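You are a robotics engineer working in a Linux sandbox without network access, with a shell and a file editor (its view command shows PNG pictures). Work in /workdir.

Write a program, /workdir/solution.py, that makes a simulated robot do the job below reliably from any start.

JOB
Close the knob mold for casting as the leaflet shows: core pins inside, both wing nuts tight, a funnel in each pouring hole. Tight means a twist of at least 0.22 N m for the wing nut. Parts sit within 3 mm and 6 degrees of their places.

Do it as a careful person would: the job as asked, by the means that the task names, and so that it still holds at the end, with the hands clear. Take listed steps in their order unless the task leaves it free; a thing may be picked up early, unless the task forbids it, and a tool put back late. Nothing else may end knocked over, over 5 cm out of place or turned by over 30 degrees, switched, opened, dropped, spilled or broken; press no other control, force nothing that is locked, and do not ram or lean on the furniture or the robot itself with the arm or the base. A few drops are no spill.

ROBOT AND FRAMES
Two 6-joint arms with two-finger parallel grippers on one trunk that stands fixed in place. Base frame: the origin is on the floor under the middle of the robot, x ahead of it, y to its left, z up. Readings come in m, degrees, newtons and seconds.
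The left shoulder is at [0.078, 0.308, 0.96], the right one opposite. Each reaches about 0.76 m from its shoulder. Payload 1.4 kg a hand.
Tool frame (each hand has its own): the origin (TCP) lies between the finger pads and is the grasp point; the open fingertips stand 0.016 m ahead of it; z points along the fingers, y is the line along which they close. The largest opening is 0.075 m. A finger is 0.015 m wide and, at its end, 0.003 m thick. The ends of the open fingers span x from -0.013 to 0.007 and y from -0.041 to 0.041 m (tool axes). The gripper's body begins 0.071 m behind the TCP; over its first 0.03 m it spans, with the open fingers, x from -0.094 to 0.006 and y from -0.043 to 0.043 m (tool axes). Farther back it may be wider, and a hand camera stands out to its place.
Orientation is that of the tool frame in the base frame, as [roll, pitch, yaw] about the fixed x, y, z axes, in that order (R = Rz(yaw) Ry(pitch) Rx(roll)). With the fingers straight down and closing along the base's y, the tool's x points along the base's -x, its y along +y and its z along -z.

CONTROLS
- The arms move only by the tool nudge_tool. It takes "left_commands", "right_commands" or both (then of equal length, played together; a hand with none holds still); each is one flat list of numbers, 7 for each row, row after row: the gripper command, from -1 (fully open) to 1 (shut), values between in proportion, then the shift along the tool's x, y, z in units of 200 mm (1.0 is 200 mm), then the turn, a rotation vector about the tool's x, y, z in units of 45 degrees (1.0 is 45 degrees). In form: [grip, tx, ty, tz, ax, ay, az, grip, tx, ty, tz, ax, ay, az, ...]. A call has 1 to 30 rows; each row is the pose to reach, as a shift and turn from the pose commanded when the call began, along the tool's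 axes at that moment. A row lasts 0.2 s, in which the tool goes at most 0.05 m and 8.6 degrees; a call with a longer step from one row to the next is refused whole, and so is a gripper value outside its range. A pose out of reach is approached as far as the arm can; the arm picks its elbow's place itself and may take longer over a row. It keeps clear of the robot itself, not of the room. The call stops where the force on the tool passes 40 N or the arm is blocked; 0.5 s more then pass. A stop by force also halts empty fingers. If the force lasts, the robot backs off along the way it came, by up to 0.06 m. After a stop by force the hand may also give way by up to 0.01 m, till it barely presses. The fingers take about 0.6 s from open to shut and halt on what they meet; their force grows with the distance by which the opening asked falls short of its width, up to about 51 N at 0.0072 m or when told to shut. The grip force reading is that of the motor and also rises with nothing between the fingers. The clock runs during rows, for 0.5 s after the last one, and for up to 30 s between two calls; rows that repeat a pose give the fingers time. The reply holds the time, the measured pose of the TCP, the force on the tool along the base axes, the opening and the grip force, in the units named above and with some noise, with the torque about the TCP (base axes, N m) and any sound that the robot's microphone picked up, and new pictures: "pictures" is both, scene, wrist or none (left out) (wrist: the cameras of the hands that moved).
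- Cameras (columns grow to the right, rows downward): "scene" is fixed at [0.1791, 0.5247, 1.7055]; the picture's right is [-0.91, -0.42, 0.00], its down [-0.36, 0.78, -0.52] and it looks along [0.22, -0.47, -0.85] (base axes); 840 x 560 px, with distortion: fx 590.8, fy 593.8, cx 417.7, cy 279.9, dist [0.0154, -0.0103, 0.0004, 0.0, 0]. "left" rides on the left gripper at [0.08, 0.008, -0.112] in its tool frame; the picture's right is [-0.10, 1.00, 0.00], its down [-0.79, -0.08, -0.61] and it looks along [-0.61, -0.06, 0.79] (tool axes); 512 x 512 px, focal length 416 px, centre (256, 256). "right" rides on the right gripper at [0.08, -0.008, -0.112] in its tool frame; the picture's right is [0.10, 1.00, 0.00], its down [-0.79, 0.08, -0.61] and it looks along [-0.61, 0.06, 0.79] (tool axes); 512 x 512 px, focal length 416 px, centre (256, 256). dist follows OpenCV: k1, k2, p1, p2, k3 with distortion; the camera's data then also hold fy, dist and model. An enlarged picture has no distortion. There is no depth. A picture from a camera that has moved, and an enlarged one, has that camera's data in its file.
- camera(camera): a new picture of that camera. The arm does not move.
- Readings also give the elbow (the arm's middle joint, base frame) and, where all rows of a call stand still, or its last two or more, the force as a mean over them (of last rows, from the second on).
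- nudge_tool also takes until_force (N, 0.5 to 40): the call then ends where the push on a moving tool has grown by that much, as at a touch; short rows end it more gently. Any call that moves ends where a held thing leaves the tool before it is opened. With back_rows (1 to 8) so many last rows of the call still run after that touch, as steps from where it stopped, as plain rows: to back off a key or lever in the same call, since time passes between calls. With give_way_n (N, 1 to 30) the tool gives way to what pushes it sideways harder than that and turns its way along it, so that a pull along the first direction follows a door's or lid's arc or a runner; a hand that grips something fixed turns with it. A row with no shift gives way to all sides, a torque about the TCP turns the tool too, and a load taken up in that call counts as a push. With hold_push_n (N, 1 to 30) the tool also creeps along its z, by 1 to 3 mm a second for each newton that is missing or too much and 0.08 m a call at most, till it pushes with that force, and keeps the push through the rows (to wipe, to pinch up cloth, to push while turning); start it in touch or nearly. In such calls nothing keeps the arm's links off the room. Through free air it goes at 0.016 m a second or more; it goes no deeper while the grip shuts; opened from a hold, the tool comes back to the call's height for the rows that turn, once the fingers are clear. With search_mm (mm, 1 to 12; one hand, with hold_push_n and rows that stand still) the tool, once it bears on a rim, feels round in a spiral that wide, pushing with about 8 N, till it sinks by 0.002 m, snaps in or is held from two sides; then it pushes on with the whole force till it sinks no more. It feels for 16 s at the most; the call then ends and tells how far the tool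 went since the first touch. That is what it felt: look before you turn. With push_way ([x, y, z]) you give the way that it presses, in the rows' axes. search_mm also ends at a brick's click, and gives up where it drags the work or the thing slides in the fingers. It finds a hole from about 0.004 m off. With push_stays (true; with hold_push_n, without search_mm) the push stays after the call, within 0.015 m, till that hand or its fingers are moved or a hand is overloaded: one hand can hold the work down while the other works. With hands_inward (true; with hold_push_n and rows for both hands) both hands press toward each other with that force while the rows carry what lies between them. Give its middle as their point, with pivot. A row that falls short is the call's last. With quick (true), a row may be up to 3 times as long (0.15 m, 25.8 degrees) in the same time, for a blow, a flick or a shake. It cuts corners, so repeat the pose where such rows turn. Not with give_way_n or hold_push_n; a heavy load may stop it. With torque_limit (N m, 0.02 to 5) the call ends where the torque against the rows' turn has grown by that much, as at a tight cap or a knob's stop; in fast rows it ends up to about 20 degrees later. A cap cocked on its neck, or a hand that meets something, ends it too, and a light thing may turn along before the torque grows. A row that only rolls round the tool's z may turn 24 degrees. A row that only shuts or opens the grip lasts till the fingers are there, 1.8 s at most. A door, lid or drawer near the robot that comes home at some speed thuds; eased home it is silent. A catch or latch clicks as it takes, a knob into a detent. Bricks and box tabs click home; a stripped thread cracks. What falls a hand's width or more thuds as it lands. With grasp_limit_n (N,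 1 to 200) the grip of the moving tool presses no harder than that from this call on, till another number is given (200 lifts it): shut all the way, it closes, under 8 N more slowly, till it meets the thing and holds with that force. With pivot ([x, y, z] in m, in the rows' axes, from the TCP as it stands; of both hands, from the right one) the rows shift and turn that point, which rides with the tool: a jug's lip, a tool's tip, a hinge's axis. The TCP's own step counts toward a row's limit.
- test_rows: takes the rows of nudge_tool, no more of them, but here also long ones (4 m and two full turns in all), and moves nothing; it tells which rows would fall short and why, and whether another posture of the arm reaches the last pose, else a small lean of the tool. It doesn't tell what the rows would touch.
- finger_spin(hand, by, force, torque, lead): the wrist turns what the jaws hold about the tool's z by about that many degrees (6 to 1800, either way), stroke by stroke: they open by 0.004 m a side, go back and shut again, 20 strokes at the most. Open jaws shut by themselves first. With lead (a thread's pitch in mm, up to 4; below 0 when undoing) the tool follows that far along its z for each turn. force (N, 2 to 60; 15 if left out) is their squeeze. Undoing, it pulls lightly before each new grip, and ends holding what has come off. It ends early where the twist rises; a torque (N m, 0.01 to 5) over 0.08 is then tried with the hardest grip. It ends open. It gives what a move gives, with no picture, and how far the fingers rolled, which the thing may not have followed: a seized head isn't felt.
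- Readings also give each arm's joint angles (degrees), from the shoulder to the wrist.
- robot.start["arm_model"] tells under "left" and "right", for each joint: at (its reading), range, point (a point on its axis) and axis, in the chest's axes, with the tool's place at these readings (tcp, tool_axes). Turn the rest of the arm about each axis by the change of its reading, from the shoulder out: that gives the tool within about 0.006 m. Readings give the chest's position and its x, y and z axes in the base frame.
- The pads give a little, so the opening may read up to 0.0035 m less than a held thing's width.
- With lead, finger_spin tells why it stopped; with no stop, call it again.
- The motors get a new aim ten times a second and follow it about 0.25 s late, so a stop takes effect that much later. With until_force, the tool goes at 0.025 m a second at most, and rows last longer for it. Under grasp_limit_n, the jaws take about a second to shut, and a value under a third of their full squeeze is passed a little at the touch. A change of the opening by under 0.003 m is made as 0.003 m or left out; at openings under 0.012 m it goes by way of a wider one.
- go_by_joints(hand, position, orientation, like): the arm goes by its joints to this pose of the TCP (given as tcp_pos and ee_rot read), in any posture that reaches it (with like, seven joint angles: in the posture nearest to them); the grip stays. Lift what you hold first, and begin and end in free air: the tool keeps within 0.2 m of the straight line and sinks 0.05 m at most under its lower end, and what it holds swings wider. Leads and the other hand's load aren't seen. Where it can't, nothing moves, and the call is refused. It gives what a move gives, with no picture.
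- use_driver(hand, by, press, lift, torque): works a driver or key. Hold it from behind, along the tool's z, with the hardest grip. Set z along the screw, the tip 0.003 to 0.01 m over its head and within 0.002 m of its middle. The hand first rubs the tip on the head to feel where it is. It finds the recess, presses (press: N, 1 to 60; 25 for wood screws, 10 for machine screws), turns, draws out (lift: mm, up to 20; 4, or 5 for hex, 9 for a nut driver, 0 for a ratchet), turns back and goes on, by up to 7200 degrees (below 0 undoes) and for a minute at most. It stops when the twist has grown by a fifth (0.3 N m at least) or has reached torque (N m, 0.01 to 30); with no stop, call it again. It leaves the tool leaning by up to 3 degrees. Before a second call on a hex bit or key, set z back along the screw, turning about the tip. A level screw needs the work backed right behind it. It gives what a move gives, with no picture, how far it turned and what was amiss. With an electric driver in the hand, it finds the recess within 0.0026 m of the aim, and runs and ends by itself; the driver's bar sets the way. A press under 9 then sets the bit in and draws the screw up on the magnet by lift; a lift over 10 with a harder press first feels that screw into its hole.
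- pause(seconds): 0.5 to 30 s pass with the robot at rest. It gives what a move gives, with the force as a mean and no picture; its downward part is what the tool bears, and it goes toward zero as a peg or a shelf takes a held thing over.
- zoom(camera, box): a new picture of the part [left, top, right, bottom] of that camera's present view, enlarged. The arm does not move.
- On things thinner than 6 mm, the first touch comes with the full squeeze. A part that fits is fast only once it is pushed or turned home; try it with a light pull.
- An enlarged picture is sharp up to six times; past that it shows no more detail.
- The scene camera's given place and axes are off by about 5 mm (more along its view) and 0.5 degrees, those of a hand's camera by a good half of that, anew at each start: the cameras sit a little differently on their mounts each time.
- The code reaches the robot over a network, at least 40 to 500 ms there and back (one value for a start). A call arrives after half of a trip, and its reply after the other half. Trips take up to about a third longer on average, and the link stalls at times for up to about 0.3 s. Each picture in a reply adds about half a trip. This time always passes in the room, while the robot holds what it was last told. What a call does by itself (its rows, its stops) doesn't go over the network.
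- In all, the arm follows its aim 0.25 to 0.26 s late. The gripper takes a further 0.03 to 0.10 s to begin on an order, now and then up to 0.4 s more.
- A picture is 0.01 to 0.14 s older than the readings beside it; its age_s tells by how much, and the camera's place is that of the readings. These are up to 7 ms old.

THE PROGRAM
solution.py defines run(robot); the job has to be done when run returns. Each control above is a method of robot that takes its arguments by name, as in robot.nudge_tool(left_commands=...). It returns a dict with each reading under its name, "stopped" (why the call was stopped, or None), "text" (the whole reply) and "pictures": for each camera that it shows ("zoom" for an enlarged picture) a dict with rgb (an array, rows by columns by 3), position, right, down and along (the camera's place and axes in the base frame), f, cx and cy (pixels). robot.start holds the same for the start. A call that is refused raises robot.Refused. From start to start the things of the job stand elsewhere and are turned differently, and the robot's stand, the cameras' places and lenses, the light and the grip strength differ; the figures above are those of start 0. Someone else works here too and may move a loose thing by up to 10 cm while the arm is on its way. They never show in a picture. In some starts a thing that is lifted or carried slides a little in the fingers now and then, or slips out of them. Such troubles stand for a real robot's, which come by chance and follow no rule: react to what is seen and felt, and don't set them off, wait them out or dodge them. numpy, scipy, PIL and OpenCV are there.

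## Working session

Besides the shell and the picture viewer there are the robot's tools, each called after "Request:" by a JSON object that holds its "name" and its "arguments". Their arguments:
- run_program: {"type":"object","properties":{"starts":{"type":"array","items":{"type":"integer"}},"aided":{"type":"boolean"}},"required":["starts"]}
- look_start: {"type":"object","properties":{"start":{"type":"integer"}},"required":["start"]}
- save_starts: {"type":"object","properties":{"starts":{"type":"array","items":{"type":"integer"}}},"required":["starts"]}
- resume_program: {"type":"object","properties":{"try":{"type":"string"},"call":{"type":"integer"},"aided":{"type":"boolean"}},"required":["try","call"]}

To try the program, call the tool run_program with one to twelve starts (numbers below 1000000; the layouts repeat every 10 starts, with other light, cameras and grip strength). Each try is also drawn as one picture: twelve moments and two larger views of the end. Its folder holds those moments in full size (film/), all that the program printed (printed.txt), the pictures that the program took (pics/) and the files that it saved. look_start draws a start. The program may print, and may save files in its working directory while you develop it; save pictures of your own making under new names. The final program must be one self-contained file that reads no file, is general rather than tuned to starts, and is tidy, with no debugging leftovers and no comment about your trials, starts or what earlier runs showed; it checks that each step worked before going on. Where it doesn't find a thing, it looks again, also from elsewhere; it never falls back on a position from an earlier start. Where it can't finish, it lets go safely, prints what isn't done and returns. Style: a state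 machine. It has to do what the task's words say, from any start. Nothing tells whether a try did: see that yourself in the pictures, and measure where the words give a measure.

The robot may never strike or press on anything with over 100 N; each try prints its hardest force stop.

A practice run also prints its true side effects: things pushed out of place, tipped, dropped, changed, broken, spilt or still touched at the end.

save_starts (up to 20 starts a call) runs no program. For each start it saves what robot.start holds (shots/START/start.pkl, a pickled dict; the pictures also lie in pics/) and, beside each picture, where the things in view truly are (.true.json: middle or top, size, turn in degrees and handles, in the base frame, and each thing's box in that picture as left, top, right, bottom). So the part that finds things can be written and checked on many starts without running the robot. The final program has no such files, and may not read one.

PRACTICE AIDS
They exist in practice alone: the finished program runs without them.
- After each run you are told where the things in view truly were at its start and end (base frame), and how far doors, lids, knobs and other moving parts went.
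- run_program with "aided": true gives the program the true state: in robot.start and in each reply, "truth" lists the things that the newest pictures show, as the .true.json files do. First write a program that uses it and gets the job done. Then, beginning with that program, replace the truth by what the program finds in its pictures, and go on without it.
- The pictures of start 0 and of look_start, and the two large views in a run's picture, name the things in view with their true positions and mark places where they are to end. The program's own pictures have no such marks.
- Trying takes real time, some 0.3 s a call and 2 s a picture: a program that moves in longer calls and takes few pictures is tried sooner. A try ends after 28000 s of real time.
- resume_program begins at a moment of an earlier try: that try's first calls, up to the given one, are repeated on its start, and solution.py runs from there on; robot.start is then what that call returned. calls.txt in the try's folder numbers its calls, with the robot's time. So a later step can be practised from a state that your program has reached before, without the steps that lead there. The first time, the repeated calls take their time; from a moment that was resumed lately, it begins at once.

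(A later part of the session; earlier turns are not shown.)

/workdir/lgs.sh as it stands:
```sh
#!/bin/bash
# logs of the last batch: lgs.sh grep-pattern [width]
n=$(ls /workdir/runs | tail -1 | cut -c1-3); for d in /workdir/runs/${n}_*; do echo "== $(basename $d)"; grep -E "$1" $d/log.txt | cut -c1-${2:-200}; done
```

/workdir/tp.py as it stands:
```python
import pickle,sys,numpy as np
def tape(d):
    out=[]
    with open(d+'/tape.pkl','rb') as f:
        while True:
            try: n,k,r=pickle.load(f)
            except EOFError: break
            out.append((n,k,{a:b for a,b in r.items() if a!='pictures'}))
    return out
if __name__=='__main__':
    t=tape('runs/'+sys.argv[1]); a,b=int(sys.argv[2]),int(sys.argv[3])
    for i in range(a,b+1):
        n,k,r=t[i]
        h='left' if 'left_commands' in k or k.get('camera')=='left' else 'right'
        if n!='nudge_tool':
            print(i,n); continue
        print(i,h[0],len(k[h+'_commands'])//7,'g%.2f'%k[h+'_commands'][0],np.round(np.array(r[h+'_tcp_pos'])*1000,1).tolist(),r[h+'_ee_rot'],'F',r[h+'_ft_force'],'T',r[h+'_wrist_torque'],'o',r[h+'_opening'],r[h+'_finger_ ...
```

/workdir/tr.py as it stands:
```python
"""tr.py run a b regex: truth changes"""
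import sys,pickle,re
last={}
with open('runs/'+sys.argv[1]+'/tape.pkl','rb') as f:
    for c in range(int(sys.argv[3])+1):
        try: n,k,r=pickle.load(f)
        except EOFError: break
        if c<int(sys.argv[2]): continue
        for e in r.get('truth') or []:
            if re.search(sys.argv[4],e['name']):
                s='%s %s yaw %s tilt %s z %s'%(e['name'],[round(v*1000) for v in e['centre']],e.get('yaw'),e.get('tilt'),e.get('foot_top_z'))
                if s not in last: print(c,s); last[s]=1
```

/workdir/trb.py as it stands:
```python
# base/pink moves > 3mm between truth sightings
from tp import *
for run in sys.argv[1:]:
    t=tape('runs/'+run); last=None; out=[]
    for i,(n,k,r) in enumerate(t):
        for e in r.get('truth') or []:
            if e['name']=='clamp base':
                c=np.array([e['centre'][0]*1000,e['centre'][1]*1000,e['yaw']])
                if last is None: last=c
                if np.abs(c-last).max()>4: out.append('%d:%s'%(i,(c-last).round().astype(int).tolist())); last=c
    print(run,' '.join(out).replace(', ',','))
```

```bash
cd /workdir; cp -r src src_049; python3 trb.py 049_start9{0,1,2,3,4,5,6,7,8,9} | cut -c1-400; ./lgs.sh 'SETB|leant|blocked|force on' 170
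```

```text
049_start90 
049_start91 276:[-6,1,-4] 515:[-9,-6,-2] 950:[-4,-5,-2]
049_start92 
049_start93 713:[4,2,-5]
049_start94 
049_start95 715:[-3,-1,-5]
049_start96 
049_start97 
049_start98 745:[9,-2,-7] 755:[-4,1,-9]
049_start99 578:[4,1,-5] 587:[-8,0,-8]
== 049_start90
[160 401s] SETBACK TAKE there is no way on with the core pin
[318 629s] SETBACK INSERT the core pin does not go in
== 049_start91
[300 763s] SETBACK INSERT the clamp plate does not sit right
[344 875s] SETBACK TAKE the fingers missed the wing nut
[359 957s] SETBACK TAKE the fingers missed the wing nut
[372 1033s] SETBACK TAKE the fingers missed the wing nut
[659 1736s] <nudge_tool> {} stopped in row 2 (right hand): the force on the tool passed its limit at 40 N (the readings are from after the stop); the commanded pose is no
== 049_start92
[531 1209s] <nudge_tool> {} stopped in row 2 (left hand): the arm was blocked (hand on something outside); the commanded pose is now the measured one
[537 1214s] <nudge_tool> {} stopped in row 2 (left hand): the arm was blocked (hand on something outside); the commanded pose is now the measured one
[548 1226s] SETBACK TIGHTEN the fingers do not come off a wing nut
== 049_start93
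[271 638s] SETBACK TAKE the fingers missed the wing nut
[275 651s] SETBACK TAKE the wing nut is not where it was
== 049_start94
[444 1037s] SETBACK TAKE the fingers missed the wing nut
[448 1064s] SETBACK TAKE the wing nut is not where it was
== 049_start95
[150 648s] SETBACK TAKE the wing nut slipped out of the fingers
[344 1131s] SETBACK TAKE the fingers missed the wing nut
[615 1901s] SETBACK TIGHTEN the fingers did not get round a wing nut
[660 1992s] <nudge_tool> {} stopped in row 2 (left hand): the arm was blocked (hand on something outside); the commanded pose is now the measured one
== 049_start96
[206 459s] SETBACK TAKE the fingers missed the wing nut
== 049_start97
[90 288s] SETBACK TAKE the fingers missed the core pin
[121 356s] SETBACK TAKE the core pin is not where it was
== 049_start98
[274 657s] SETBACK TAKE the fingers did not get to the core pin
[744 1593s] <nudge_tool> {} stopped in row 1 (left hand): the force on the tool passed its limit at 40 N (the readings are from after the stop); the commanded pose is now
== 049_start99
[241 566s] SETBACK TAKE the fingers missed the wing nut
[354 883s] SETBACK TAKE the fingers missed the wing nut
```

View /workdir/runs/049_start98/film.png

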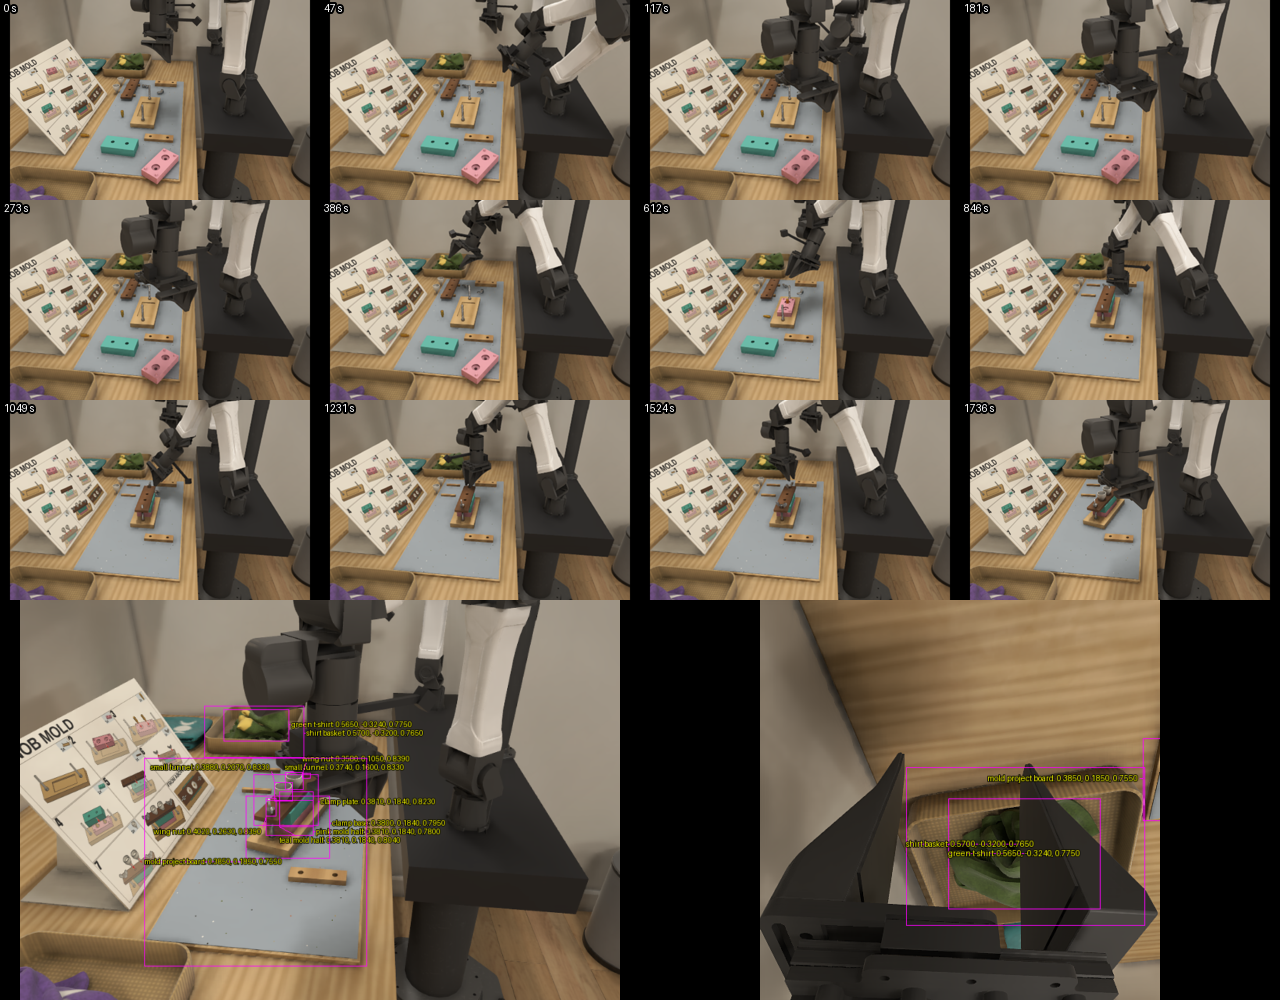

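```bash
cd /workdir && grep -E "^\[7[3-7][0-9] " runs/049_start98/log.txt | grep -E "twists|tighten|resists|<" | cut -c1-250; python3 tp.py 049_start98 738 760 | cut -c1-200; python3 tr.py 049_start98 736 760 'base' | cut -c1-100
```

```text
[731 1568s] twists 0.04/0/14/0 0.14/0/13/2 0.09/1/13/2 0.14/0/13/3 0.12/0/14/5 0.15/0/13/6 0.21/1/13/6 0.28/5/13/5 0.58/11/13/5 [3.7 -2.4 -4.6] [-0.5 0.3 -4.6]
[732 1570s] <nudge_tool> {} stopped in row 4 (left hand): the held thing left the tool; the commanded pose is now the measured one
[735 1571s] tighten left True 101 43.5
[741 1590s] <nudge_tool> {'torque_limit': 0.15} stopped in row 20 (left hand): the torque grew by the amount asked; the commanded pose is now the measured one
[741 1590s] resists 26 113 0.11 [0.1 2. 2.1 0.1 0.7 -15.8]
[744 1593s] <nudge_tool> {} stopped in row 1 (left hand): the force on the tool passed its limit at 40 N (the readings are from after the stop); the commanded pose is now the measured one
[746 1595s] twists 0.00/0/1/0 0.49/43/14/4 0.55/43/11/4 [3. 3.8 -2. ] [4.2 1.5 -4.6]
[749 1596s] tighten left True 58.1 -0.0606
[755 1613s] <nudge_tool> {'torque_limit': 0.15} stopped in row 9 (left hand): the torque grew by the amount asked; the commanded pose is now the measured one
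[755 1613s] resists 5 113 0.03 [4.9 0.9 0.5 -0.2 -0.4 -15. ]
[761 1619s] twists -0.07/1/14/0 0.07/0/11/2 0.31/5/12/3 0.55/17/20/3 [3.4 2.8 -5.2] [4.8 0.5 -6.2]
[762 1620s] <nudge_tool> {} stopped in row 4 (left hand): the held thing left the tool; the commanded pose is now the measured one
[765 1621s] tighten left True 28.1 -0.158
738 zoom
739 l 20 g0.31 [372.1, 99.0, 874.3] [179.1, 1.6, -107.8] F [-0.3, 0.1, 1.1] T [0.0, 0.07, -0.04] o 0.0255 0.0  
740 l 3 g0.31 [371.7, 99.1, 851.7] [179.3, 1.5, -107.3] F [-0.2, -0.2, 2.2] T [0.02, 0.03, -0.05] o 0.0255 0.0  
741 l 30 g0.31 [370.3, 102.5, 852.6] [178.3, -0.7, -172.0] F [0.6, -0.1, -0.3] T [-0.04, 0.0, 0.11] o 0.026 2.6 stopped in row 20 (left hand): the torqu 
742 l 3 g0.31 [373.8, 101.1, 847.9] [178.8, 1.5, -157.2] F [0.9, -0.6, 1.3] T [0.0, 0.02, -0.02] o 0.0257 0.2  
743 l 1 g0.44 [372.7, 102.7, 847.6] [178.4, 1.6, -157.2] F [2.0, -0.9, 1.7] T [0.06, -0.02, -0.01] o 0.0208 0.0  
744 l 1 g0.44 [372.9, 104.2, 843.3] [178.3, 1.5, -157.1] F [0.6, -0.1, 1.3] T [-0.03, 0.0, 0.0] o 0.0205 0.1 stopped in row 1 (left hand): the force  
745 l 2 g0.44 [374.0, 102.5, 840.5] [178.2, 0.6, -161.8] F [-2.0, 3.7, 14.3] T [-0.35, -0.04, 0.49] o 0.0182 43.2  
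746 l 1 g0.44 [374.1, 102.4, 840.8] [178.3, 0.6, -161.9] F [0.5, 1.5, 11.3] T [-0.31, -0.02, 0.55] o 0.0182 42.9  
747 l 5 g0.44 [372.7, 102.6, 874.8] [178.5, 1.1, -143.7] F [-0.5, 0.0, -1.4] T [-0.07, -0.04, -0.01] o 0.0211 0.1  
748 camera
749 zoom
750 l 14 g0.31 [391.7, 264.6, 882.4] [178.7, -0.7, 173.8] F [1.0, -1.6, 1.6] T [0.03, 0.05, -0.03] o 0.026 0.1  
751 camera
752 zoom
753 l 20 g0.31 [393.7, 260.0, 871.2] [178.7, 1.5, -81.3] F [-1.4, 0.0, 0.7] T [0.03, 0.03, 0.0] o 0.026 0.1  
754 l 2 g0.31 [394.5, 259.8, 848.4] [178.8, 1.5, -81.7] F [0.2, -0.5, 0.7] T [0.02, 0.03, 0.02] o 0.026 0.2  
755 l 30 g0.31 [399.2, 261.5, 850.0] [179.2, 0.7, -105.8] F [2.4, 0.4, 0.0] T [0.0, 0.0, 0.03] o 0.0257 0.1 stopped in row 9 (left hand): the torque 
756 l 2 g0.31 [396.7, 260.5, 846.0] [180.0, 1.0, -92.4] F [3.1, 0.4, -0.3] T [-0.02, -0.06, 0.01] o 0.0257 0.7  
757 l 1 g0.44 [398.5, 260.2, 845.9] [-179.6, 1.3, -92.3] F [3.1, 0.9, -0.3] T [-0.03, -0.05, 0.0] o 0.0208 0.0  
758 l 2 g0.44 [397.4, 263.3, 839.3] [-179.8, 2.1, -91.8] F [3.4, -0.1, 14.0] T [-0.04, 0.12, -0.07] o 0.0211 1.3  
759 l 2 g0.44 [397.7, 261.2, 839.3] [179.7, 1.9, -98.8] F [-0.7, 0.3, 11.1] T [-0.01, 0.06, 0.07] o 0.0208 0.0  
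760 l 1 g0.44 [398.1, 260.9, 839.5] [179.5, 1.7, -104.6] F [0.1, -1.6, 11.6] T [-0.05, 0.1, 0.31] o 0.0216 4.7  
736 clamp base [376, 184, 795] yaw -92.0 tilt 0 z [0.751, 0.839]
741 clamp base [375, 184, 795] yaw -92.0 tilt 0 z [0.751, 0.839]
745 clamp base [384, 183, 795] yaw -97.0 tilt 0 z [0.751, 0.839]
747 clamp base [384, 182, 795] yaw -97.0 tilt 0 z [0.751, 0.839]
755 clamp base [380, 184, 795] yaw -106.0 tilt 0 z [0.751, 0.839]
```

```bash
cd /workdir && grep -E "^\[5[6-9][0-9] " runs/049_start99/log.txt | grep -E "twists|tighten|resists|<" | cut -c1-250; python3 tp.py 049_start99 573 594 | cut -c1-200; python3 tr.py 049_start99 570 600 'base' | cut -c1-100
```

```text
[569 1375s] <nudge_tool> {} stopped in row 1 (left hand): the held thing left the tool; the commanded pose is now the measured one
[577 1384s] twists -0.04/0/19/0 0.09/1/14/1 0.11/1/10/3 0.15/0/22/5 0.07/0/14/6 0.06/0/12/7 0.10/0/17/7 0.26/0/12/9 0.12/0/12/8 0.11/0/12/9 0.22/1/13/8 0.24/1/16/9 0.22/0/26/9 0.22/1/11/10 0.15/2/12/9 0.07/3/11/9 0.21/4/17/10 0.24/5/24/9 0.24/7/14/9 
[580 1386s] tighten left True 199 -15.5
[586 1404s] <nudge_tool> {'torque_limit': 0.15} stopped in row 18 (left hand): the torque grew by the amount asked; the commanded pose is now the measured one
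[586 1404s] resists 25 49 0.18 [0.1 -0.1 -0.7 -0.1 -0.2 -14.4]
[594 1412s] twists 0.00/0/12/0 0.11/0/12/1 0.19/0/12/1 0.18/1/12/1 0.09/1/12/1 0.13/0/14/1 [-1.8 -2. -5.2] [-2.7 -1.3 -5.7]
[597 1414s] tighten left False 91.9 36
573 l 1 g0.44 [423.1, -50.8, 848.5] [175.1, 1.5, 52.7] F [3.4, -0.3, 14.6] T [-0.23, 0.21, 0.33] o 0.0222 7.9  
574 l 1 g0.44 [422.8, -50.9, 848.2] [175.5, 2.5, 51.6] F [-0.8, 6.7, 10.9] T [-0.01, 0.12, 0.47] o 0.0226 9.2  
575 l 1 g0.44 [424.2, -51.0, 848.9] [175.5, 1.7, 50.3] F [4.9, -1.7, 14.8] T [-0.46, 0.22, 0.36] o 0.023 11.5  
576 l 1 g0.44 [424.3, -50.7, 848.6] [175.2, 1.5, 48.8] F [3.8, -1.0, 16.0] T [-0.22, 0.34, 0.5] o 0.0234 14.0  
577 l 1 g0.44 [424.1, -50.0, 848.6] [175.6, 1.3, 47.3] F [0.1, 3.5, 14.2] T [-0.48, 0.12, 0.55] o 0.0238 16.5  
578 l 5 g0.44 [423.2, -46.4, 876.0] [176.6, 2.0, 65.8] F [-4.3, 4.0, -1.3] T [-0.01, -0.11, 0.02] o 0.0215 0.0  
579 camera
580 zoom
581 l 16 g0.31 [435.2, 103.4, 877.7] [-178.8, 3.3, 153.9] F [3.6, -2.9, 1.7] T [0.01, 0.03, -0.04] o 0.0265 0.1  
582 camera
583 zoom
584 l 6 g0.31 [434.6, 111.8, 877.4] [179.9, 4.1, 140.0] F [0.0, 0.8, 3.1] T [-0.02, 0.09, 0.08] o 0.0265 0.1  
585 l 3 g0.31 [434.8, 111.1, 852.2] [-180.0, 3.9, 140.3] F [0.5, 0.8, 1.1] T [0.01, 0.03, -0.03] o 0.0265 0.0  
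586 l 24 g0.31 [436.2, 111.6, 853.1] [176.3, 2.1, 78.8] F [-2.3, 2.6, 0.3] T [-0.09, 0.05, 0.18] o 0.0261 5.2 stopped in row 18 (left hand): the torqu 
587 l 2 g0.31 [434.1, 111.1, 846.3] [177.5, 2.6, 92.1] F [-4.8, 3.4, 0.2] T [-0.05, -0.03, -0.08] o 0.0257 0.1  
588 l 1 g0.44 [436.1, 111.9, 847.4] [177.3, 2.6, 92.2] F [-0.7, -0.1, -0.4] T [-0.02, 0.0, -0.05] o 0.0207 0.1  
589 l 1 g0.44 [434.5, 109.7, 842.8] [177.7, 3.0, 92.1] F [1.5, -1.6, 12.1] T [-0.03, -0.02, 0.0] o 0.0211 0.2  
590 l 2 g0.44 [434.5, 108.9, 842.9] [177.5, 3.1, 85.4] F [2.8, -2.8, 11.8] T [0.02, 0.06, 0.11] o 0.0211 0.3  
591 l 1 g0.44 [434.4, 109.9, 843.0] [177.3, 2.7, 78.0] F [0.0, -0.4, 12.4] T [-0.08, 0.05, 0.19] o 0.0211 0.2  
592 l 1 g0.44 [434.8, 109.8, 843.9] [176.8, 2.4, 70.4] F [4.9, -1.1, 12.0] T [-0.05, 0.17, 0.18] o 0.0211 1.1  
593 l 1 g0.44 [435.5, 110.3, 843.9] [176.6, 1.9, 62.8] F [3.1, -1.7, 12.5] T [0.0, 0.08, 0.09] o 0.0211 1.0  
594 l 1 g0.44 [435.9, 110.1, 843.9] [176.4, 1.5, 55.6] F [3.3, -1.2, 13.5] T [-0.03, 0.05, 0.13] o 0.0211 0.5  
570 clamp base [426, 36, 795] yaw -90.0 tilt 0 z [0.751, 0.839]
575 clamp base [426, 36, 795] yaw -91.0 tilt 0 z [0.751, 0.839]
578 clamp base [429, 36, 795] yaw -95.0 tilt 0 z [0.751, 0.839]
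587 clamp base [421, 36, 795] yaw -103.0 tilt 0 z [0.751, 0.839]
```

```bash
cd /workdir && ls && wc -l src/*.py && cat src/p_nuts.py
```

```text
an1.py
an2.py
an3.py
an4.py
cmdtrail.py
dbg.pkl
dev.py
devkit.py
dims.py
ed.py
exkeep.pkl
exset.pkl
fitdims.py
lay.py
lay2.py
layouts.pkl
lg.sh
lgs.sh
m1.py
m10.py
m11.py
m2.py
m3.py
m4.py
m4lib.py
m5.py
m6.py
m6lib.py
m7.py
m8.py
m9.py
m9lib.py
main.py
mk.sh
mkset.py
mlib.py
mont.py
off.py
pic.py
pics
plot.py
pnp.pkl
pnp.py
probe.py
replay.py
rp
runs
shots
sol_044.py
solution.py
src
src_044
src_046
src_047
src_049
start0
sv.py
t.py
texam.pkl
texam.py
texam2.py
tfind.py
tfind2.py
tp.py
tplan.py
tplan2.py
tr.py
trail.pkl
trb.py
v
x_sing.py
   103 src/a_geo.py
   150 src/b_shape.py
   130 src/c_parts.py
   214 src/d_view.py
   165 src/e_kinds.py
    94 src/f_kin.py
   214 src/g_arm.py
   104 src/h_room.py
   143 src/i_plan.py
   295 src/k_cell.py
   231 src/l_find.py
   364 src/n_bench.py
   147 src/p_nuts.py
   222 src/q_job.py
  2576 total


# ---------------------------------------------------------------- turning the wing nuts

class Fitter(Bench):
    """Turns a nut with both fingertips, a little apart, against its wings: half a turn to a stroke."""

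    ROLLS = np.arange(105, -106, -15)
    PITCH = 1.25 * MM
    LOWEST = PLATE.seats[0][2, 3] + PLATE_TOP * MM
    THREADED = NUT.seats[0][2, 3] - 3 * MM
    TWIST = 0.5         # N m; up to 0.2 of that is the friction of wrist and fingertips, and 0.22 counts as tight

    def __init__(self, robot):
        super().__init__(robot)
        self.run_in = set()     # nuts that are down at the plate

    def circuit(self, arm, nut, height):
        """Poses for one stroke with the fingertips at a height, each leaning outward as far as the arm needs; None if it can't."""
        centre = apply(self.base.pose, (*nut.seat[:2, 3], height))
        out = unit((centre - arm.chain.foot) * (1, 1, 0))
        poses = np.array([[shift(*centre) @ turn(np.cross(out, EZ), lean * DEG) @ tool_turn(heading(out) / DEG + roll)
                           @ shift(3 * MM, 0, -15 * MM) for lean in range(0, 37, 2)] for roll in self.ROLLS])
        room = np.minimum(arm.room(poses), arm.room(raised(poses, 0.02)) + 2 * DEG) / DEG
        cost = np.where(room > 4, np.maximum(9 - room, 0) + 1.2 * np.arange(poses.shape[1]), np.inf)
        return poses[np.arange(len(poses)), cost.argmin(1)] if np.isfinite(cost).any(1).all() else None

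    def visit(self, nut):
        """Bring the better placed hand over a nut, and measure the nut's height and the way its wings point."""
        options = [(arm, self.circuit(arm, nut, nut.seat[2, 3] + 8 * MM)) for arm in self.arms]
        options = [(arm, poses) for arm, poses in options if poses is not None]
        if not options:
            raise Setback('a wing nut is out of reach')
        arm, poses = min(options, key=lambda option: norm(nut.pose[:2, 3] - option[0].chain.foot[:2])
                         - 0.05 * (option[0] in self.working))
        arm.grip = 1 - 2 * 0.026 / 0.075
        self.travel(arm, raised(poses[len(poses) // 2], 0.03))
        self.spot_nut(arm, nut)
        return arm

    def sight_nut(self, arm, nut):
        """A fit of a nut on its stud, in the base's frame, from where the hand is."""
        views = [arm.picture()]
        if not self.spot_mold(views, 0.02):
            return best_of([])
        views.append(arm.picture(nut.corners(14 * MM)))
        self.spot_mold(views, 0, 1)
        turns = [nut.pose @ turn(EZ, angle * DEG) for angle in range(0, 180, 8)]
        found = search_pose(views[1], NUT.shape, turns, 5 * MM, nut, keep=5, longest=0.045)
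        fit = best_of(fit_pose(views[1:], NUT.shape, T, spread((1, 1, 1), (1, 1, 8)), 2.5 * MM, nut) for _, T in found)
        on_base = inv(self.base.pose) @ fit.pose
        ray = on_base[:3, 3] - apply(inv(self.base.pose), views[1].pose[:3, 3])
        height = on_base[2, 3] + ray[2] * np.dot(nut.seat[:2, 3] - on_base[:2, 3], ray[:2]) / max(ray[:2] @ ray[:2], 1e-3)
        note('nut', fit.support, (on_base[:3, 3] / MM).round(1).tolist(), height / MM, heading(on_base[:3, 0]) / DEG)
        trace('nut', views[1], [(NUT.shape, fit.pose), (self.mold(), self.base.pose)])
        highest = self.LOWEST + 1.5 * MM if nut in self.run_in else NUT.seats[0][2, 3]
        seat = frame(flat(on_base)[:3, :3], (*nut.seat[:2, 3], np.clip(height, self.LOWEST, highest)))
        return Fit(seat, fit.support, fit.count)

    def spot_nut(self, arm, nut):
        """Measure a nut on its stud; returns how far it has been screwed on since it was last seen, within half a turn."""
        fit = self.sight_nut(arm, nut)
        for other in (4, 10):
            poses = self.circuit(arm, nut, nut.seat[2, 3] + 8 * MM) if fit.support < 0.55 else None
            if poses is not None:
                self.travel(arm, raised(poses[other], 0.035))
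                fit = best_of([fit, self.sight_nut(arm, nut)])
        if fit.support < 0.45:
            if nut.seat[2, 3] > self.THREADED:
                self.lose(nut)
            raise Setback('a wing nut is not to be seen on its stud')
        turned = wrap(heading(nut.seat[:3, 0]) - heading(fit.pose[:3, 0]), np.pi)
        nut.seat, nut.pose = fit.pose, self.base.pose @ fit.pose
        return turned

    def engage(self, arm, nut, height):
        """Set the fingertips down behind the wings. Returns the poses of this stroke."""
        poses = self.circuit(arm, nut, height)
        if poses is None:
            raise Setback('a wing nut is out of reach')
        behind = [(heading(T[:3, 1]) - heading(nut.pose[:3, 0])) % np.pi for T in poses]
        poses = poses[next(i for i, angle in enumerate(behind) if 70 * DEG < angle < 112 * DEG):]
        self.travel(arm, raised(poses[0], nut.seat[2, 3] + 0.03 - height))
        arm.reach(poses[0], 4 * MM, 2)
        if norm(gap(arm.pose(), poses[0])[:3]) > 7 * MM:
            note('engage', gap(arm.pose(), poses[0]))
            raise Setback('the fingers did not get round a wing nut')
        return poses

    def run_down(self, arm, nut, strokes):
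        """Turn a free-running nut by so many strokes. Tells whether it has met resistance."""
        height = nut.seat[2, 3] + 8 * MM
        poses = self.engage(arm, nut, height)
        for count in range(1, strokes + 1):
            stopped = arm.play(arm.lead(arm.joints(poses[1:])), free=False, quick=True, torque_limit=0.2)
            note('stroke', count, arm.value('wrist_torque').tolist(), stopped)
            last, poses = poses[-1], self.circuit(arm, nut, height - count * self.PITCH / 2)
            if stopped or count == strokes or poses is None:
                break
            back = [last @ turn(EZ, -15 * DEG), *raised(poses[-2::-2], 0.023), raised(poses[0], 0.023)]
            arm.play(arm.lead(arm.joints(np.array(back))), quick=True)
            arm.glide(poses[0], 12 * MM)
        self.disengage(arm)
        return bool(stopped)

    def tighten(self, arm, nut):
        """One slow stroke, pressed on from where the nut resists. Tells whether the nut came to withstand the twist,
        and how far the fingers have turned."""
        poses = self.engage(arm, nut, self.LOWEST + 8 * MM)
        path = np.array([moved(a, gap(b, a) * i / 8) for a, b in zip(poses, poses[1:]) for i in range(8)] + [poses[-1]])
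        at, tight = len(path), False
        if arm.play(arm.lead(arm.joints(path[2::2])), free=False, torque_limit=0.15):
            at = max(np.linalg.norm(path[:, :3, 1] - arm.pose()[:3, 1], axis=1).argmin() - 8, 0)
            note('resists', at, len(path), arm.value('wrist_torque')[2], gap(arm.pose(), path[at]))
            tight, steps = self.wring(arm, raised(path[at:], -5 * MM))
            at += steps
        self.disengage(arm)
        return tight, at * 15 / 8 * DEG

    def wring(self, arm, path):
        """Follow a path in small steps with the fingertips bearing on the plate: that closes the mold and keeps it from
        sliding. Ends where the fingers stray. Tells whether the twist was reached, and how many poses were passed."""
        arm.play(arm.lead(arm.joints(path[:1])), free=False)
        arm.set_opening(0.021)
        at, outset, log = 0, None, []
        while at < len(path):
            arm.bear(path[at], 16)
            twist, spread_by = arm.value('wrist_torque')[2], arm.value('finger_force')
            off = apply(arm.pose(), (0, 0, 0.015)) - apply(path[at], (0, 0, 0.015))
            outset = off if outset is None else outset
            log.append('%.2f/%.0f/%.0f/%.0f' % (twist, spread_by, arm.value('ft_force')[2], norm(off - outset) / MM))
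            tight = twist > self.TWIST + 0.1 or twist > self.TWIST and spread_by > 9
            if tight or norm(off - outset) > 12 * MM:
                break
            at += 4 if twist < 0.22 and spread_by < 4 else 2 if twist < 0.33 else 1
        note('twists', *log, (outset / MM).round(1), (off / MM).round(1))
        return tight, at

    @staticmethod
    def disengage(arm):
        """Take the fingers off the wings and lift them clear."""
        eased = arm.pose() @ turn(EZ, -18 * DEG)
        for _ in range(3):
            arm.play(arm.lead(arm.joints(np.array([eased, raised(eased, 0.015), raised(eased, 0.035)]))), free=False)
            if arm.pose()[2, 3] > eased[2, 3] + 0.022:
                return
        raise Setback('the fingers do not come off a wing nut')
```

```bash
cd /workdir && cat src/q_job.py && cat mk.sh && cat main.py && cat devkit.py
```

```text
# ---------------------------------------------------------------- the job

class State(Enum):
    CALIBRATE = auto()      # find the clamp base, and learn from it where the arms and cameras truly are
    SURVEY = auto()         # measure the board, the leaflet and the large parts
    SEARCH = auto()         # look for the parts that are missing
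    CHOOSE = auto()         # decide what the leaflet, or a mishap, asks for next
    PUSH = auto()           # shove a part that can't be taken where it lies
    TAKE = auto()           # take up the chosen part
    RELAY = auto()          # set it on the mat, for a better grasp or for the other hand
    INSERT = auto()         # put it into its seat and see that it sits there
    SCREW = auto()          # run a wing nut down its stud
    TIGHTEN = auto()        # tighten both wing nuts in turn
    AUDIT = auto()          # look at the mold afresh
    RECOVER = auto()        # after a setback, get the hands free and clear
    FINISH = auto()         # park the arms and report
    END = auto()


class Job(Fitter):
    """The state machine: each state has a method that does its work and returns the next state."""

    MOST_SETBACKS, MOST_ROUNDS = 24, 110

    def __init__(self, robot):
        super().__init__(robot)
        self.leg = self.stuck = None
        self.cleared = set()                    # loose parts that the growing mold won't hem in
        self.failed = self.trouble = None       # the state that met the last setback, and what that was
        self.setbacks = self.rounds = 0
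        self.tight = self.doubted = self.audited = False

    def run(self, state=State.CALIBRATE):
        while state is not State.END:
            try:
                note('>>', state.name)
                state = getattr(self, 'do_' + state.name.lower())()
            except (Setback, self.robot.Refused) as setback:
                note('SETBACK', state.name, setback)
                self.setbacks += 1
                self.trouble = str(setback)
                if state is not State.RECOVER:
                    self.failed = state
                state = State.RECOVER if self.setbacks < self.MOST_SETBACKS else State.FINISH

    def loose(self, *kinds):
        return [thing for thing in self.things if thing.kind in kinds and thing.seat is None]

    def do_calibrate(self):
        if not any(self.find_base(x, y) for x, y in ((0.43, 0.1), (0.5, 0.0), (0.38, 0.2), (0.38, -0.1), (0.52, 0.2))):
            raise Setback('the clamp base is not to be found')
        if not all(self.learn(arm) for arm in self.arms):
            raise Setback('the clamp base is not seen well enough')
        self.place_board(self.base.pose @ turn(EZ, np.pi / 2))
        return State.SURVEY

    def do_survey(self):
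        self.survey()
        return State.SEARCH

    def do_search(self):
        around, self.lost_at = self.lost_at, None
        if around is not None and self.on_mold(around, 0.05):
            self.doubted = True
            self.find_mold()
        self.search(around)
        note('found', [(t.kind.name[-4:], *(t.middle() / MM).round().astype(int).tolist(), round(tilt(t.pose) / DEG)) for t in self.loose(*PARTS)])
        kind = self.due()
        if kind and not self.loose(kind):
            self.setbacks += self.MOST_SETBACKS // 4
            raise Setback(f'a {kind.name} is not to be found')
        for thing in self.loose(kind):
            for seat in self.free_seats(kind):
                off = inv(self.base.pose @ seat) @ thing.pose
                if norm(off[:2, 3]) < 4 * MM and abs(off[2, 3]) < 8 * MM and tilt(off) < 8 * DEG:
                    thing.seat = seat @ flat(off) if kind is NUT else seat
        return State.CHOOSE

    def do_choose(self):
        self.rounds += 1
        kind = self.due()
        strays = [thing for thing in self.loose(*PARTS) if self.on_mold(thing.middle())]
        if self.rounds > self.MOST_ROUNDS:
            return State.FINISH
        if self.lost_at is not None or kind and not self.loose(kind):
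            return State.SEARCH
        if not strays:
            if self.doubted:
                return State.AUDIT
            if set(self.seated(NUT)) - self.run_in:
                return State.SCREW
            if kind in (FUNNEL, None) and not self.tight:
                return State.TIGHTEN
            if kind is None:
                return State.FINISH if self.audited else State.AUDIT
        wanted = strays or self.hemmed_in() or self.loose(kind)
        self.leg = self.plan_taking(wanted) or self.plan_taking(self.blocking(wanted))
        self.stuck = wanted[0]
        return State.TAKE if self.leg else State.PUSH

    def hemmed_in(self):
        """A part, if there is one, that is better moved now, since the mold will stand in the way when its turn comes."""
        for thing in self.loose(*PARTS[PARTS.index(self.due()) + 1:]) if not self.seated(TEAL) else ():
            if thing not in self.cleared:
                later = self.toil(thing, self.relief_ahead(thing, PARTS[:PARTS.index(thing.kind) + thing.kind.small]))
                if thing.kind.small and later > 4.5 and later >= self.toil(thing, self.relief(thing)) + 2:
                    return [thing]
                self.cleared.add(thing)
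        return []

    def blocking(self, wanted):
        """The loose parts without which one of those wanted could be taken."""
        return [other for other in self.loose(*PARTS) if other not in wanted and any(
            norm(other.middle() - thing.middle()) < 0.15 
            and self.toil(thing, self.relief(thing, other)) < self.toil(thing, self.relief(thing))
            for thing in wanted)]

    def do_push(self):
        thing = self.stuck
        if not self.push(thing):
            self.cleared.add(thing)
            if thing.kind is self.due() or self.on_mold(thing.middle()):
                self.lose(thing)
                raise Setback(f'there is no way to take the {thing.kind.name}')
        return State.CHOOSE

    def do_take(self):
        leg = self.leg
        self.audited = False
        T = self.approach(leg)
        if T is None:
            return State.CHOOSE
        self.take(leg, T)
        if not leg.final:
            return State.RELAY
        onward = self.plan_onward(leg)
        if onward is None:
            raise Setback(f'there is no way on with the {leg.thing.kind.name}')
        leg.end, leg.grasp = onward.end, onward.grasp
        return State.INSERT if onward.final else State.RELAY

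    def do_relay(self):
        self.put_down(self.leg, self.leg.end @ self.leg.grasp.pose)
        return State.CHOOSE

    def do_insert(self):
        self.check_seat(self.leg.thing, self.insert(self.leg), self.leg.arm)
        return State.CHOOSE

    def do_screw(self):
        nut = next(nut for nut in self.seated(NUT) if nut not in self.run_in)
        arm = self.visit(nut)
        for _ in range(5):
            strokes = int((nut.seat[2, 3] - self.LOWEST - 0.8 * MM) / (self.PITCH / 2))
            met = strokes < 1
            if not met:
                met = self.run_down(arm, nut, min(strokes, 6))
                self.spot_nut(arm, nut)
            if met and nut.seat[2, 3] < self.THREADED:
                self.run_in.add(nut)
                return State.CHOOSE
        if nut.seat[2, 3] > self.THREADED + 1.5 * MM:
            nut.seat = None
        raise Setback('a wing nut does not run down its stud')

    def do_tighten(self):
        """Each nut eases as the other one is turned, so they take turns till neither gives any more."""
        nuts, firm = self.seated(NUT), 0
        for count in range(48):
            nut = nuts[count % 2]
            arm = self.visit(nut)
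            holds, swept = self.tighten(arm, nut)
            turned = self.spot_nut(arm, nut)
            note('tighten', arm.hand, holds, swept / DEG, turned / DEG)
            firm = firm + 1 if holds and abs(turned) < 10 * DEG and swept < 130 * DEG else 0
            if firm == len(nuts):
                self.tight = True
                return State.CHOOSE
        raise Setback('the wing nuts do not get tight')

    def do_audit(self):
        """Check the uppermost parts in the mold: these are the ones that a mishap can have shifted."""
        self.find_mold()
        for thing in next((things for things in map(self.seated, PARTS[::-1]) if things), []):
            if thing.kind is NUT:
                self.visit(thing)
            else:
                self.check_seat(thing, thing.seat)
        self.doubted, self.audited = False, True
        return State.CHOOSE

    def do_recover(self):
        for arm in self.arms:
            if arm.load:
                arm.set_opening(0)
                if arm.opening() < 2 * MM:
                    (thing, hold), arm.load = arm.load, None
                    thing.pose, thing.shape = arm.pose() @ hold, thing.kind.shape
                    self.lose(thing)
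            if arm.pose()[2, 3] < MAT_Z + 0.125:
                arm.glide(raised(arm.pose(), 0.045))
            if arm.load:
                self.put_back(self.leg)
        self.doubted |= self.failed in (State.INSERT, State.SCREW, State.TIGHTEN)
        return self.failed if self.failed in (State.CALIBRATE, State.SURVEY) else State.CHOOSE

    def do_finish(self):
        for arm in sorted(self.arms, key=lambda arm: arm not in self.working):
            for step in (lambda: arm.load and self.put_back(self.leg), lambda: self.park(arm)):
                try:
                    step()
                except (Setback, self.robot.Refused) as setback:
                    self.trouble, arm.load = str(setback), None
        undone = [f'{len(self.free_seats(kind))} x {kind.name} not in place' for kind in PARTS if self.free_seats(kind)]
        undone += [] if self.tight else ['wing nuts not tight']
        if undone:
            print(f'Not done: {", ".join(undone)}. Last trouble: {self.trouble}.')
        else:
            print('The mold is closed: core pins inside, both wing nuts tight, a funnel in each pouring hole.')
        return State.END
#!/bin/bash
cd /workdir && cat src/[a-y]_*.py devkit.py mlib.py "$@" > solution.py && python3 -c "import solution"
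_run=Job.run
def _wrap(name):
    f=getattr(Job,name)
    def g(self):
        save(self,'c%d'%_T['calls']) if name in('do_choose',) and not _T.get('replay') else None
        return f(self)
    setattr(Job,name,g)
_wrap('do_choose')
def run(robot):
    robot=Spy(robot)
    if RESUME: job=restore(robot,RESUME); job.run(State.CHOOSE)
    else: Job(robot).run()
    note('END')
RESUME=None


# ---- development only
import pickle
from PIL import Image
np.set_printoptions(precision=2, suppress=True, linewidth=200)
_T = {'n': 0, 'robot': None, 'calls': 0, 'clock': 0}
def _f(w):
    if isinstance(w, np.ndarray) and w.shape == (6,) and np.abs(w).max() < 3.2 and np.abs(w[:3]).max() < 0.12: return str(np.r_[w[:3] / MM, w[3:] / DEG].round(1))
    if isinstance(w, (float, np.floating)): return '%.3g' % w
    return str(w)
def note(*words):
    with open('log.txt', 'a') as f: f.write('[%d %.0fs] ' % (_T['calls'], _T['clock']) + ' '.join(' '.join(_f(w) for w in words).split()).replace('[ ', '[') + '\n')
def trace(tag, view, items):
    img = view.rgb.copy()
    for k, (shape, T) in enumerate(items):
        keep = view.screens; view.screens = [s for s in keep if not isinstance(s[0], Thing)]
        W = apply(T, view.visible(shape, T)[0]); view.screens = keep
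        for u, v in view.project(W): cv2.circle(img, (int(u * 16), int(v * 16)), 13, [(255, 0, 0), (0, 255, 0), (255, 255, 0), (0, 0, 255), (255, 0, 255), (0, 255, 255)][k % 6], -1, cv2.LINE_AA, 4)
    _T['n'] += 1
    Image.fromarray(img).save('t%04d_%03d_%s.jpg' % (_T['calls'], _T['n'], tag), quality=88)
class Spy:
    def __init__(s, robot): s.r = robot; s.start = robot.start; s.Refused = robot.Refused; s.truth = robot.start.get('truth'); _T['robot'] = s; record('start', {}, robot.start)
    def __getattr__(s, name):
        def call(**k):
            r = getattr(s.r, name)(**k); _T['calls'] += 1; _T['clock'] = r.get('clock', _T['clock']); s.last = r
            if r.get('truth'): s.truth = r['truth']
            record(name, k, r)
            extra = [l for l in r['text'].split('\n') if not any(l.startswith(p) for p in ('clock', 'left_', 'right_', 'chest', 'head pan', 'left joints', 'right joints', 'stops so far'))] if name not in ('camera', 'zoom') else []
            if r.get('stopped') or extra: note('   <%s>' % name, {a: b for a, b in k.items() if 'commands' not in a}, ' / '.join(extra)[:300])
            return r
        return call
KN = {'pink mold half': PINK, 'teal mold half': TEAL, 'clamp plate': PLATE, 'core pin': PIN, 'small funnel': FUNNEL, 'wing nut': NUT, 'clamp base': BASE}
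def thing_of(e):
    k = KN[e['name']]; T = turn(EZ, e['yaw'] * DEG) @ turn(EX, e['tilt'] * DEG); T[:3, 3] = np.array(e['centre']) - T[:3, :3] @ k.middle; return Thing(k, T)
def from_truth(cell, L):
    b = [e for e in L if 'base' in e['name']][0]['centre']
    cell.board = Thing(BOARD, shift(b[0] + 0.01, b[1], MAT_Z))
    cell.things = [thing_of(e) for e in L if e['name'] in KN] + [cell.board, Thing(LEAFLET, shift(b[0] + 0.22, b[1], TABLE_Z))]
    cell.base = [t for t in cell.things if t.kind is BASE][0]; cell.base.pose[2, 3] = MAT_Z
def truth_of(name):
    return [(np.array(e['centre']) / MM).round(1).tolist() + [e.get('yaw'), e.get('tilt')] for e in _T['robot'].truth if name in e['name']]
def saved_layout():
    import os, re
    return pickle.load(open('/workdir/layouts.pkl', 'rb'))[int(re.search(r'start(\d+)', os.getcwd()).group(1)) % 10]
def record(name, k, r):
    if _T.get('replay'): return
    r = dict(r); r['pictures'] = {c: {**p, 'rgb': cv2.imencode('.png', np.ascontiguousarray(p['rgb']), [cv2.IMWRITE_PNG_COMPRESSION, 1])[1]} for c, p in (r.get('pictures') or {}).items()}
    with open('tape.pkl', 'ab') as f: pickle.dump((name, k, r), f)
```

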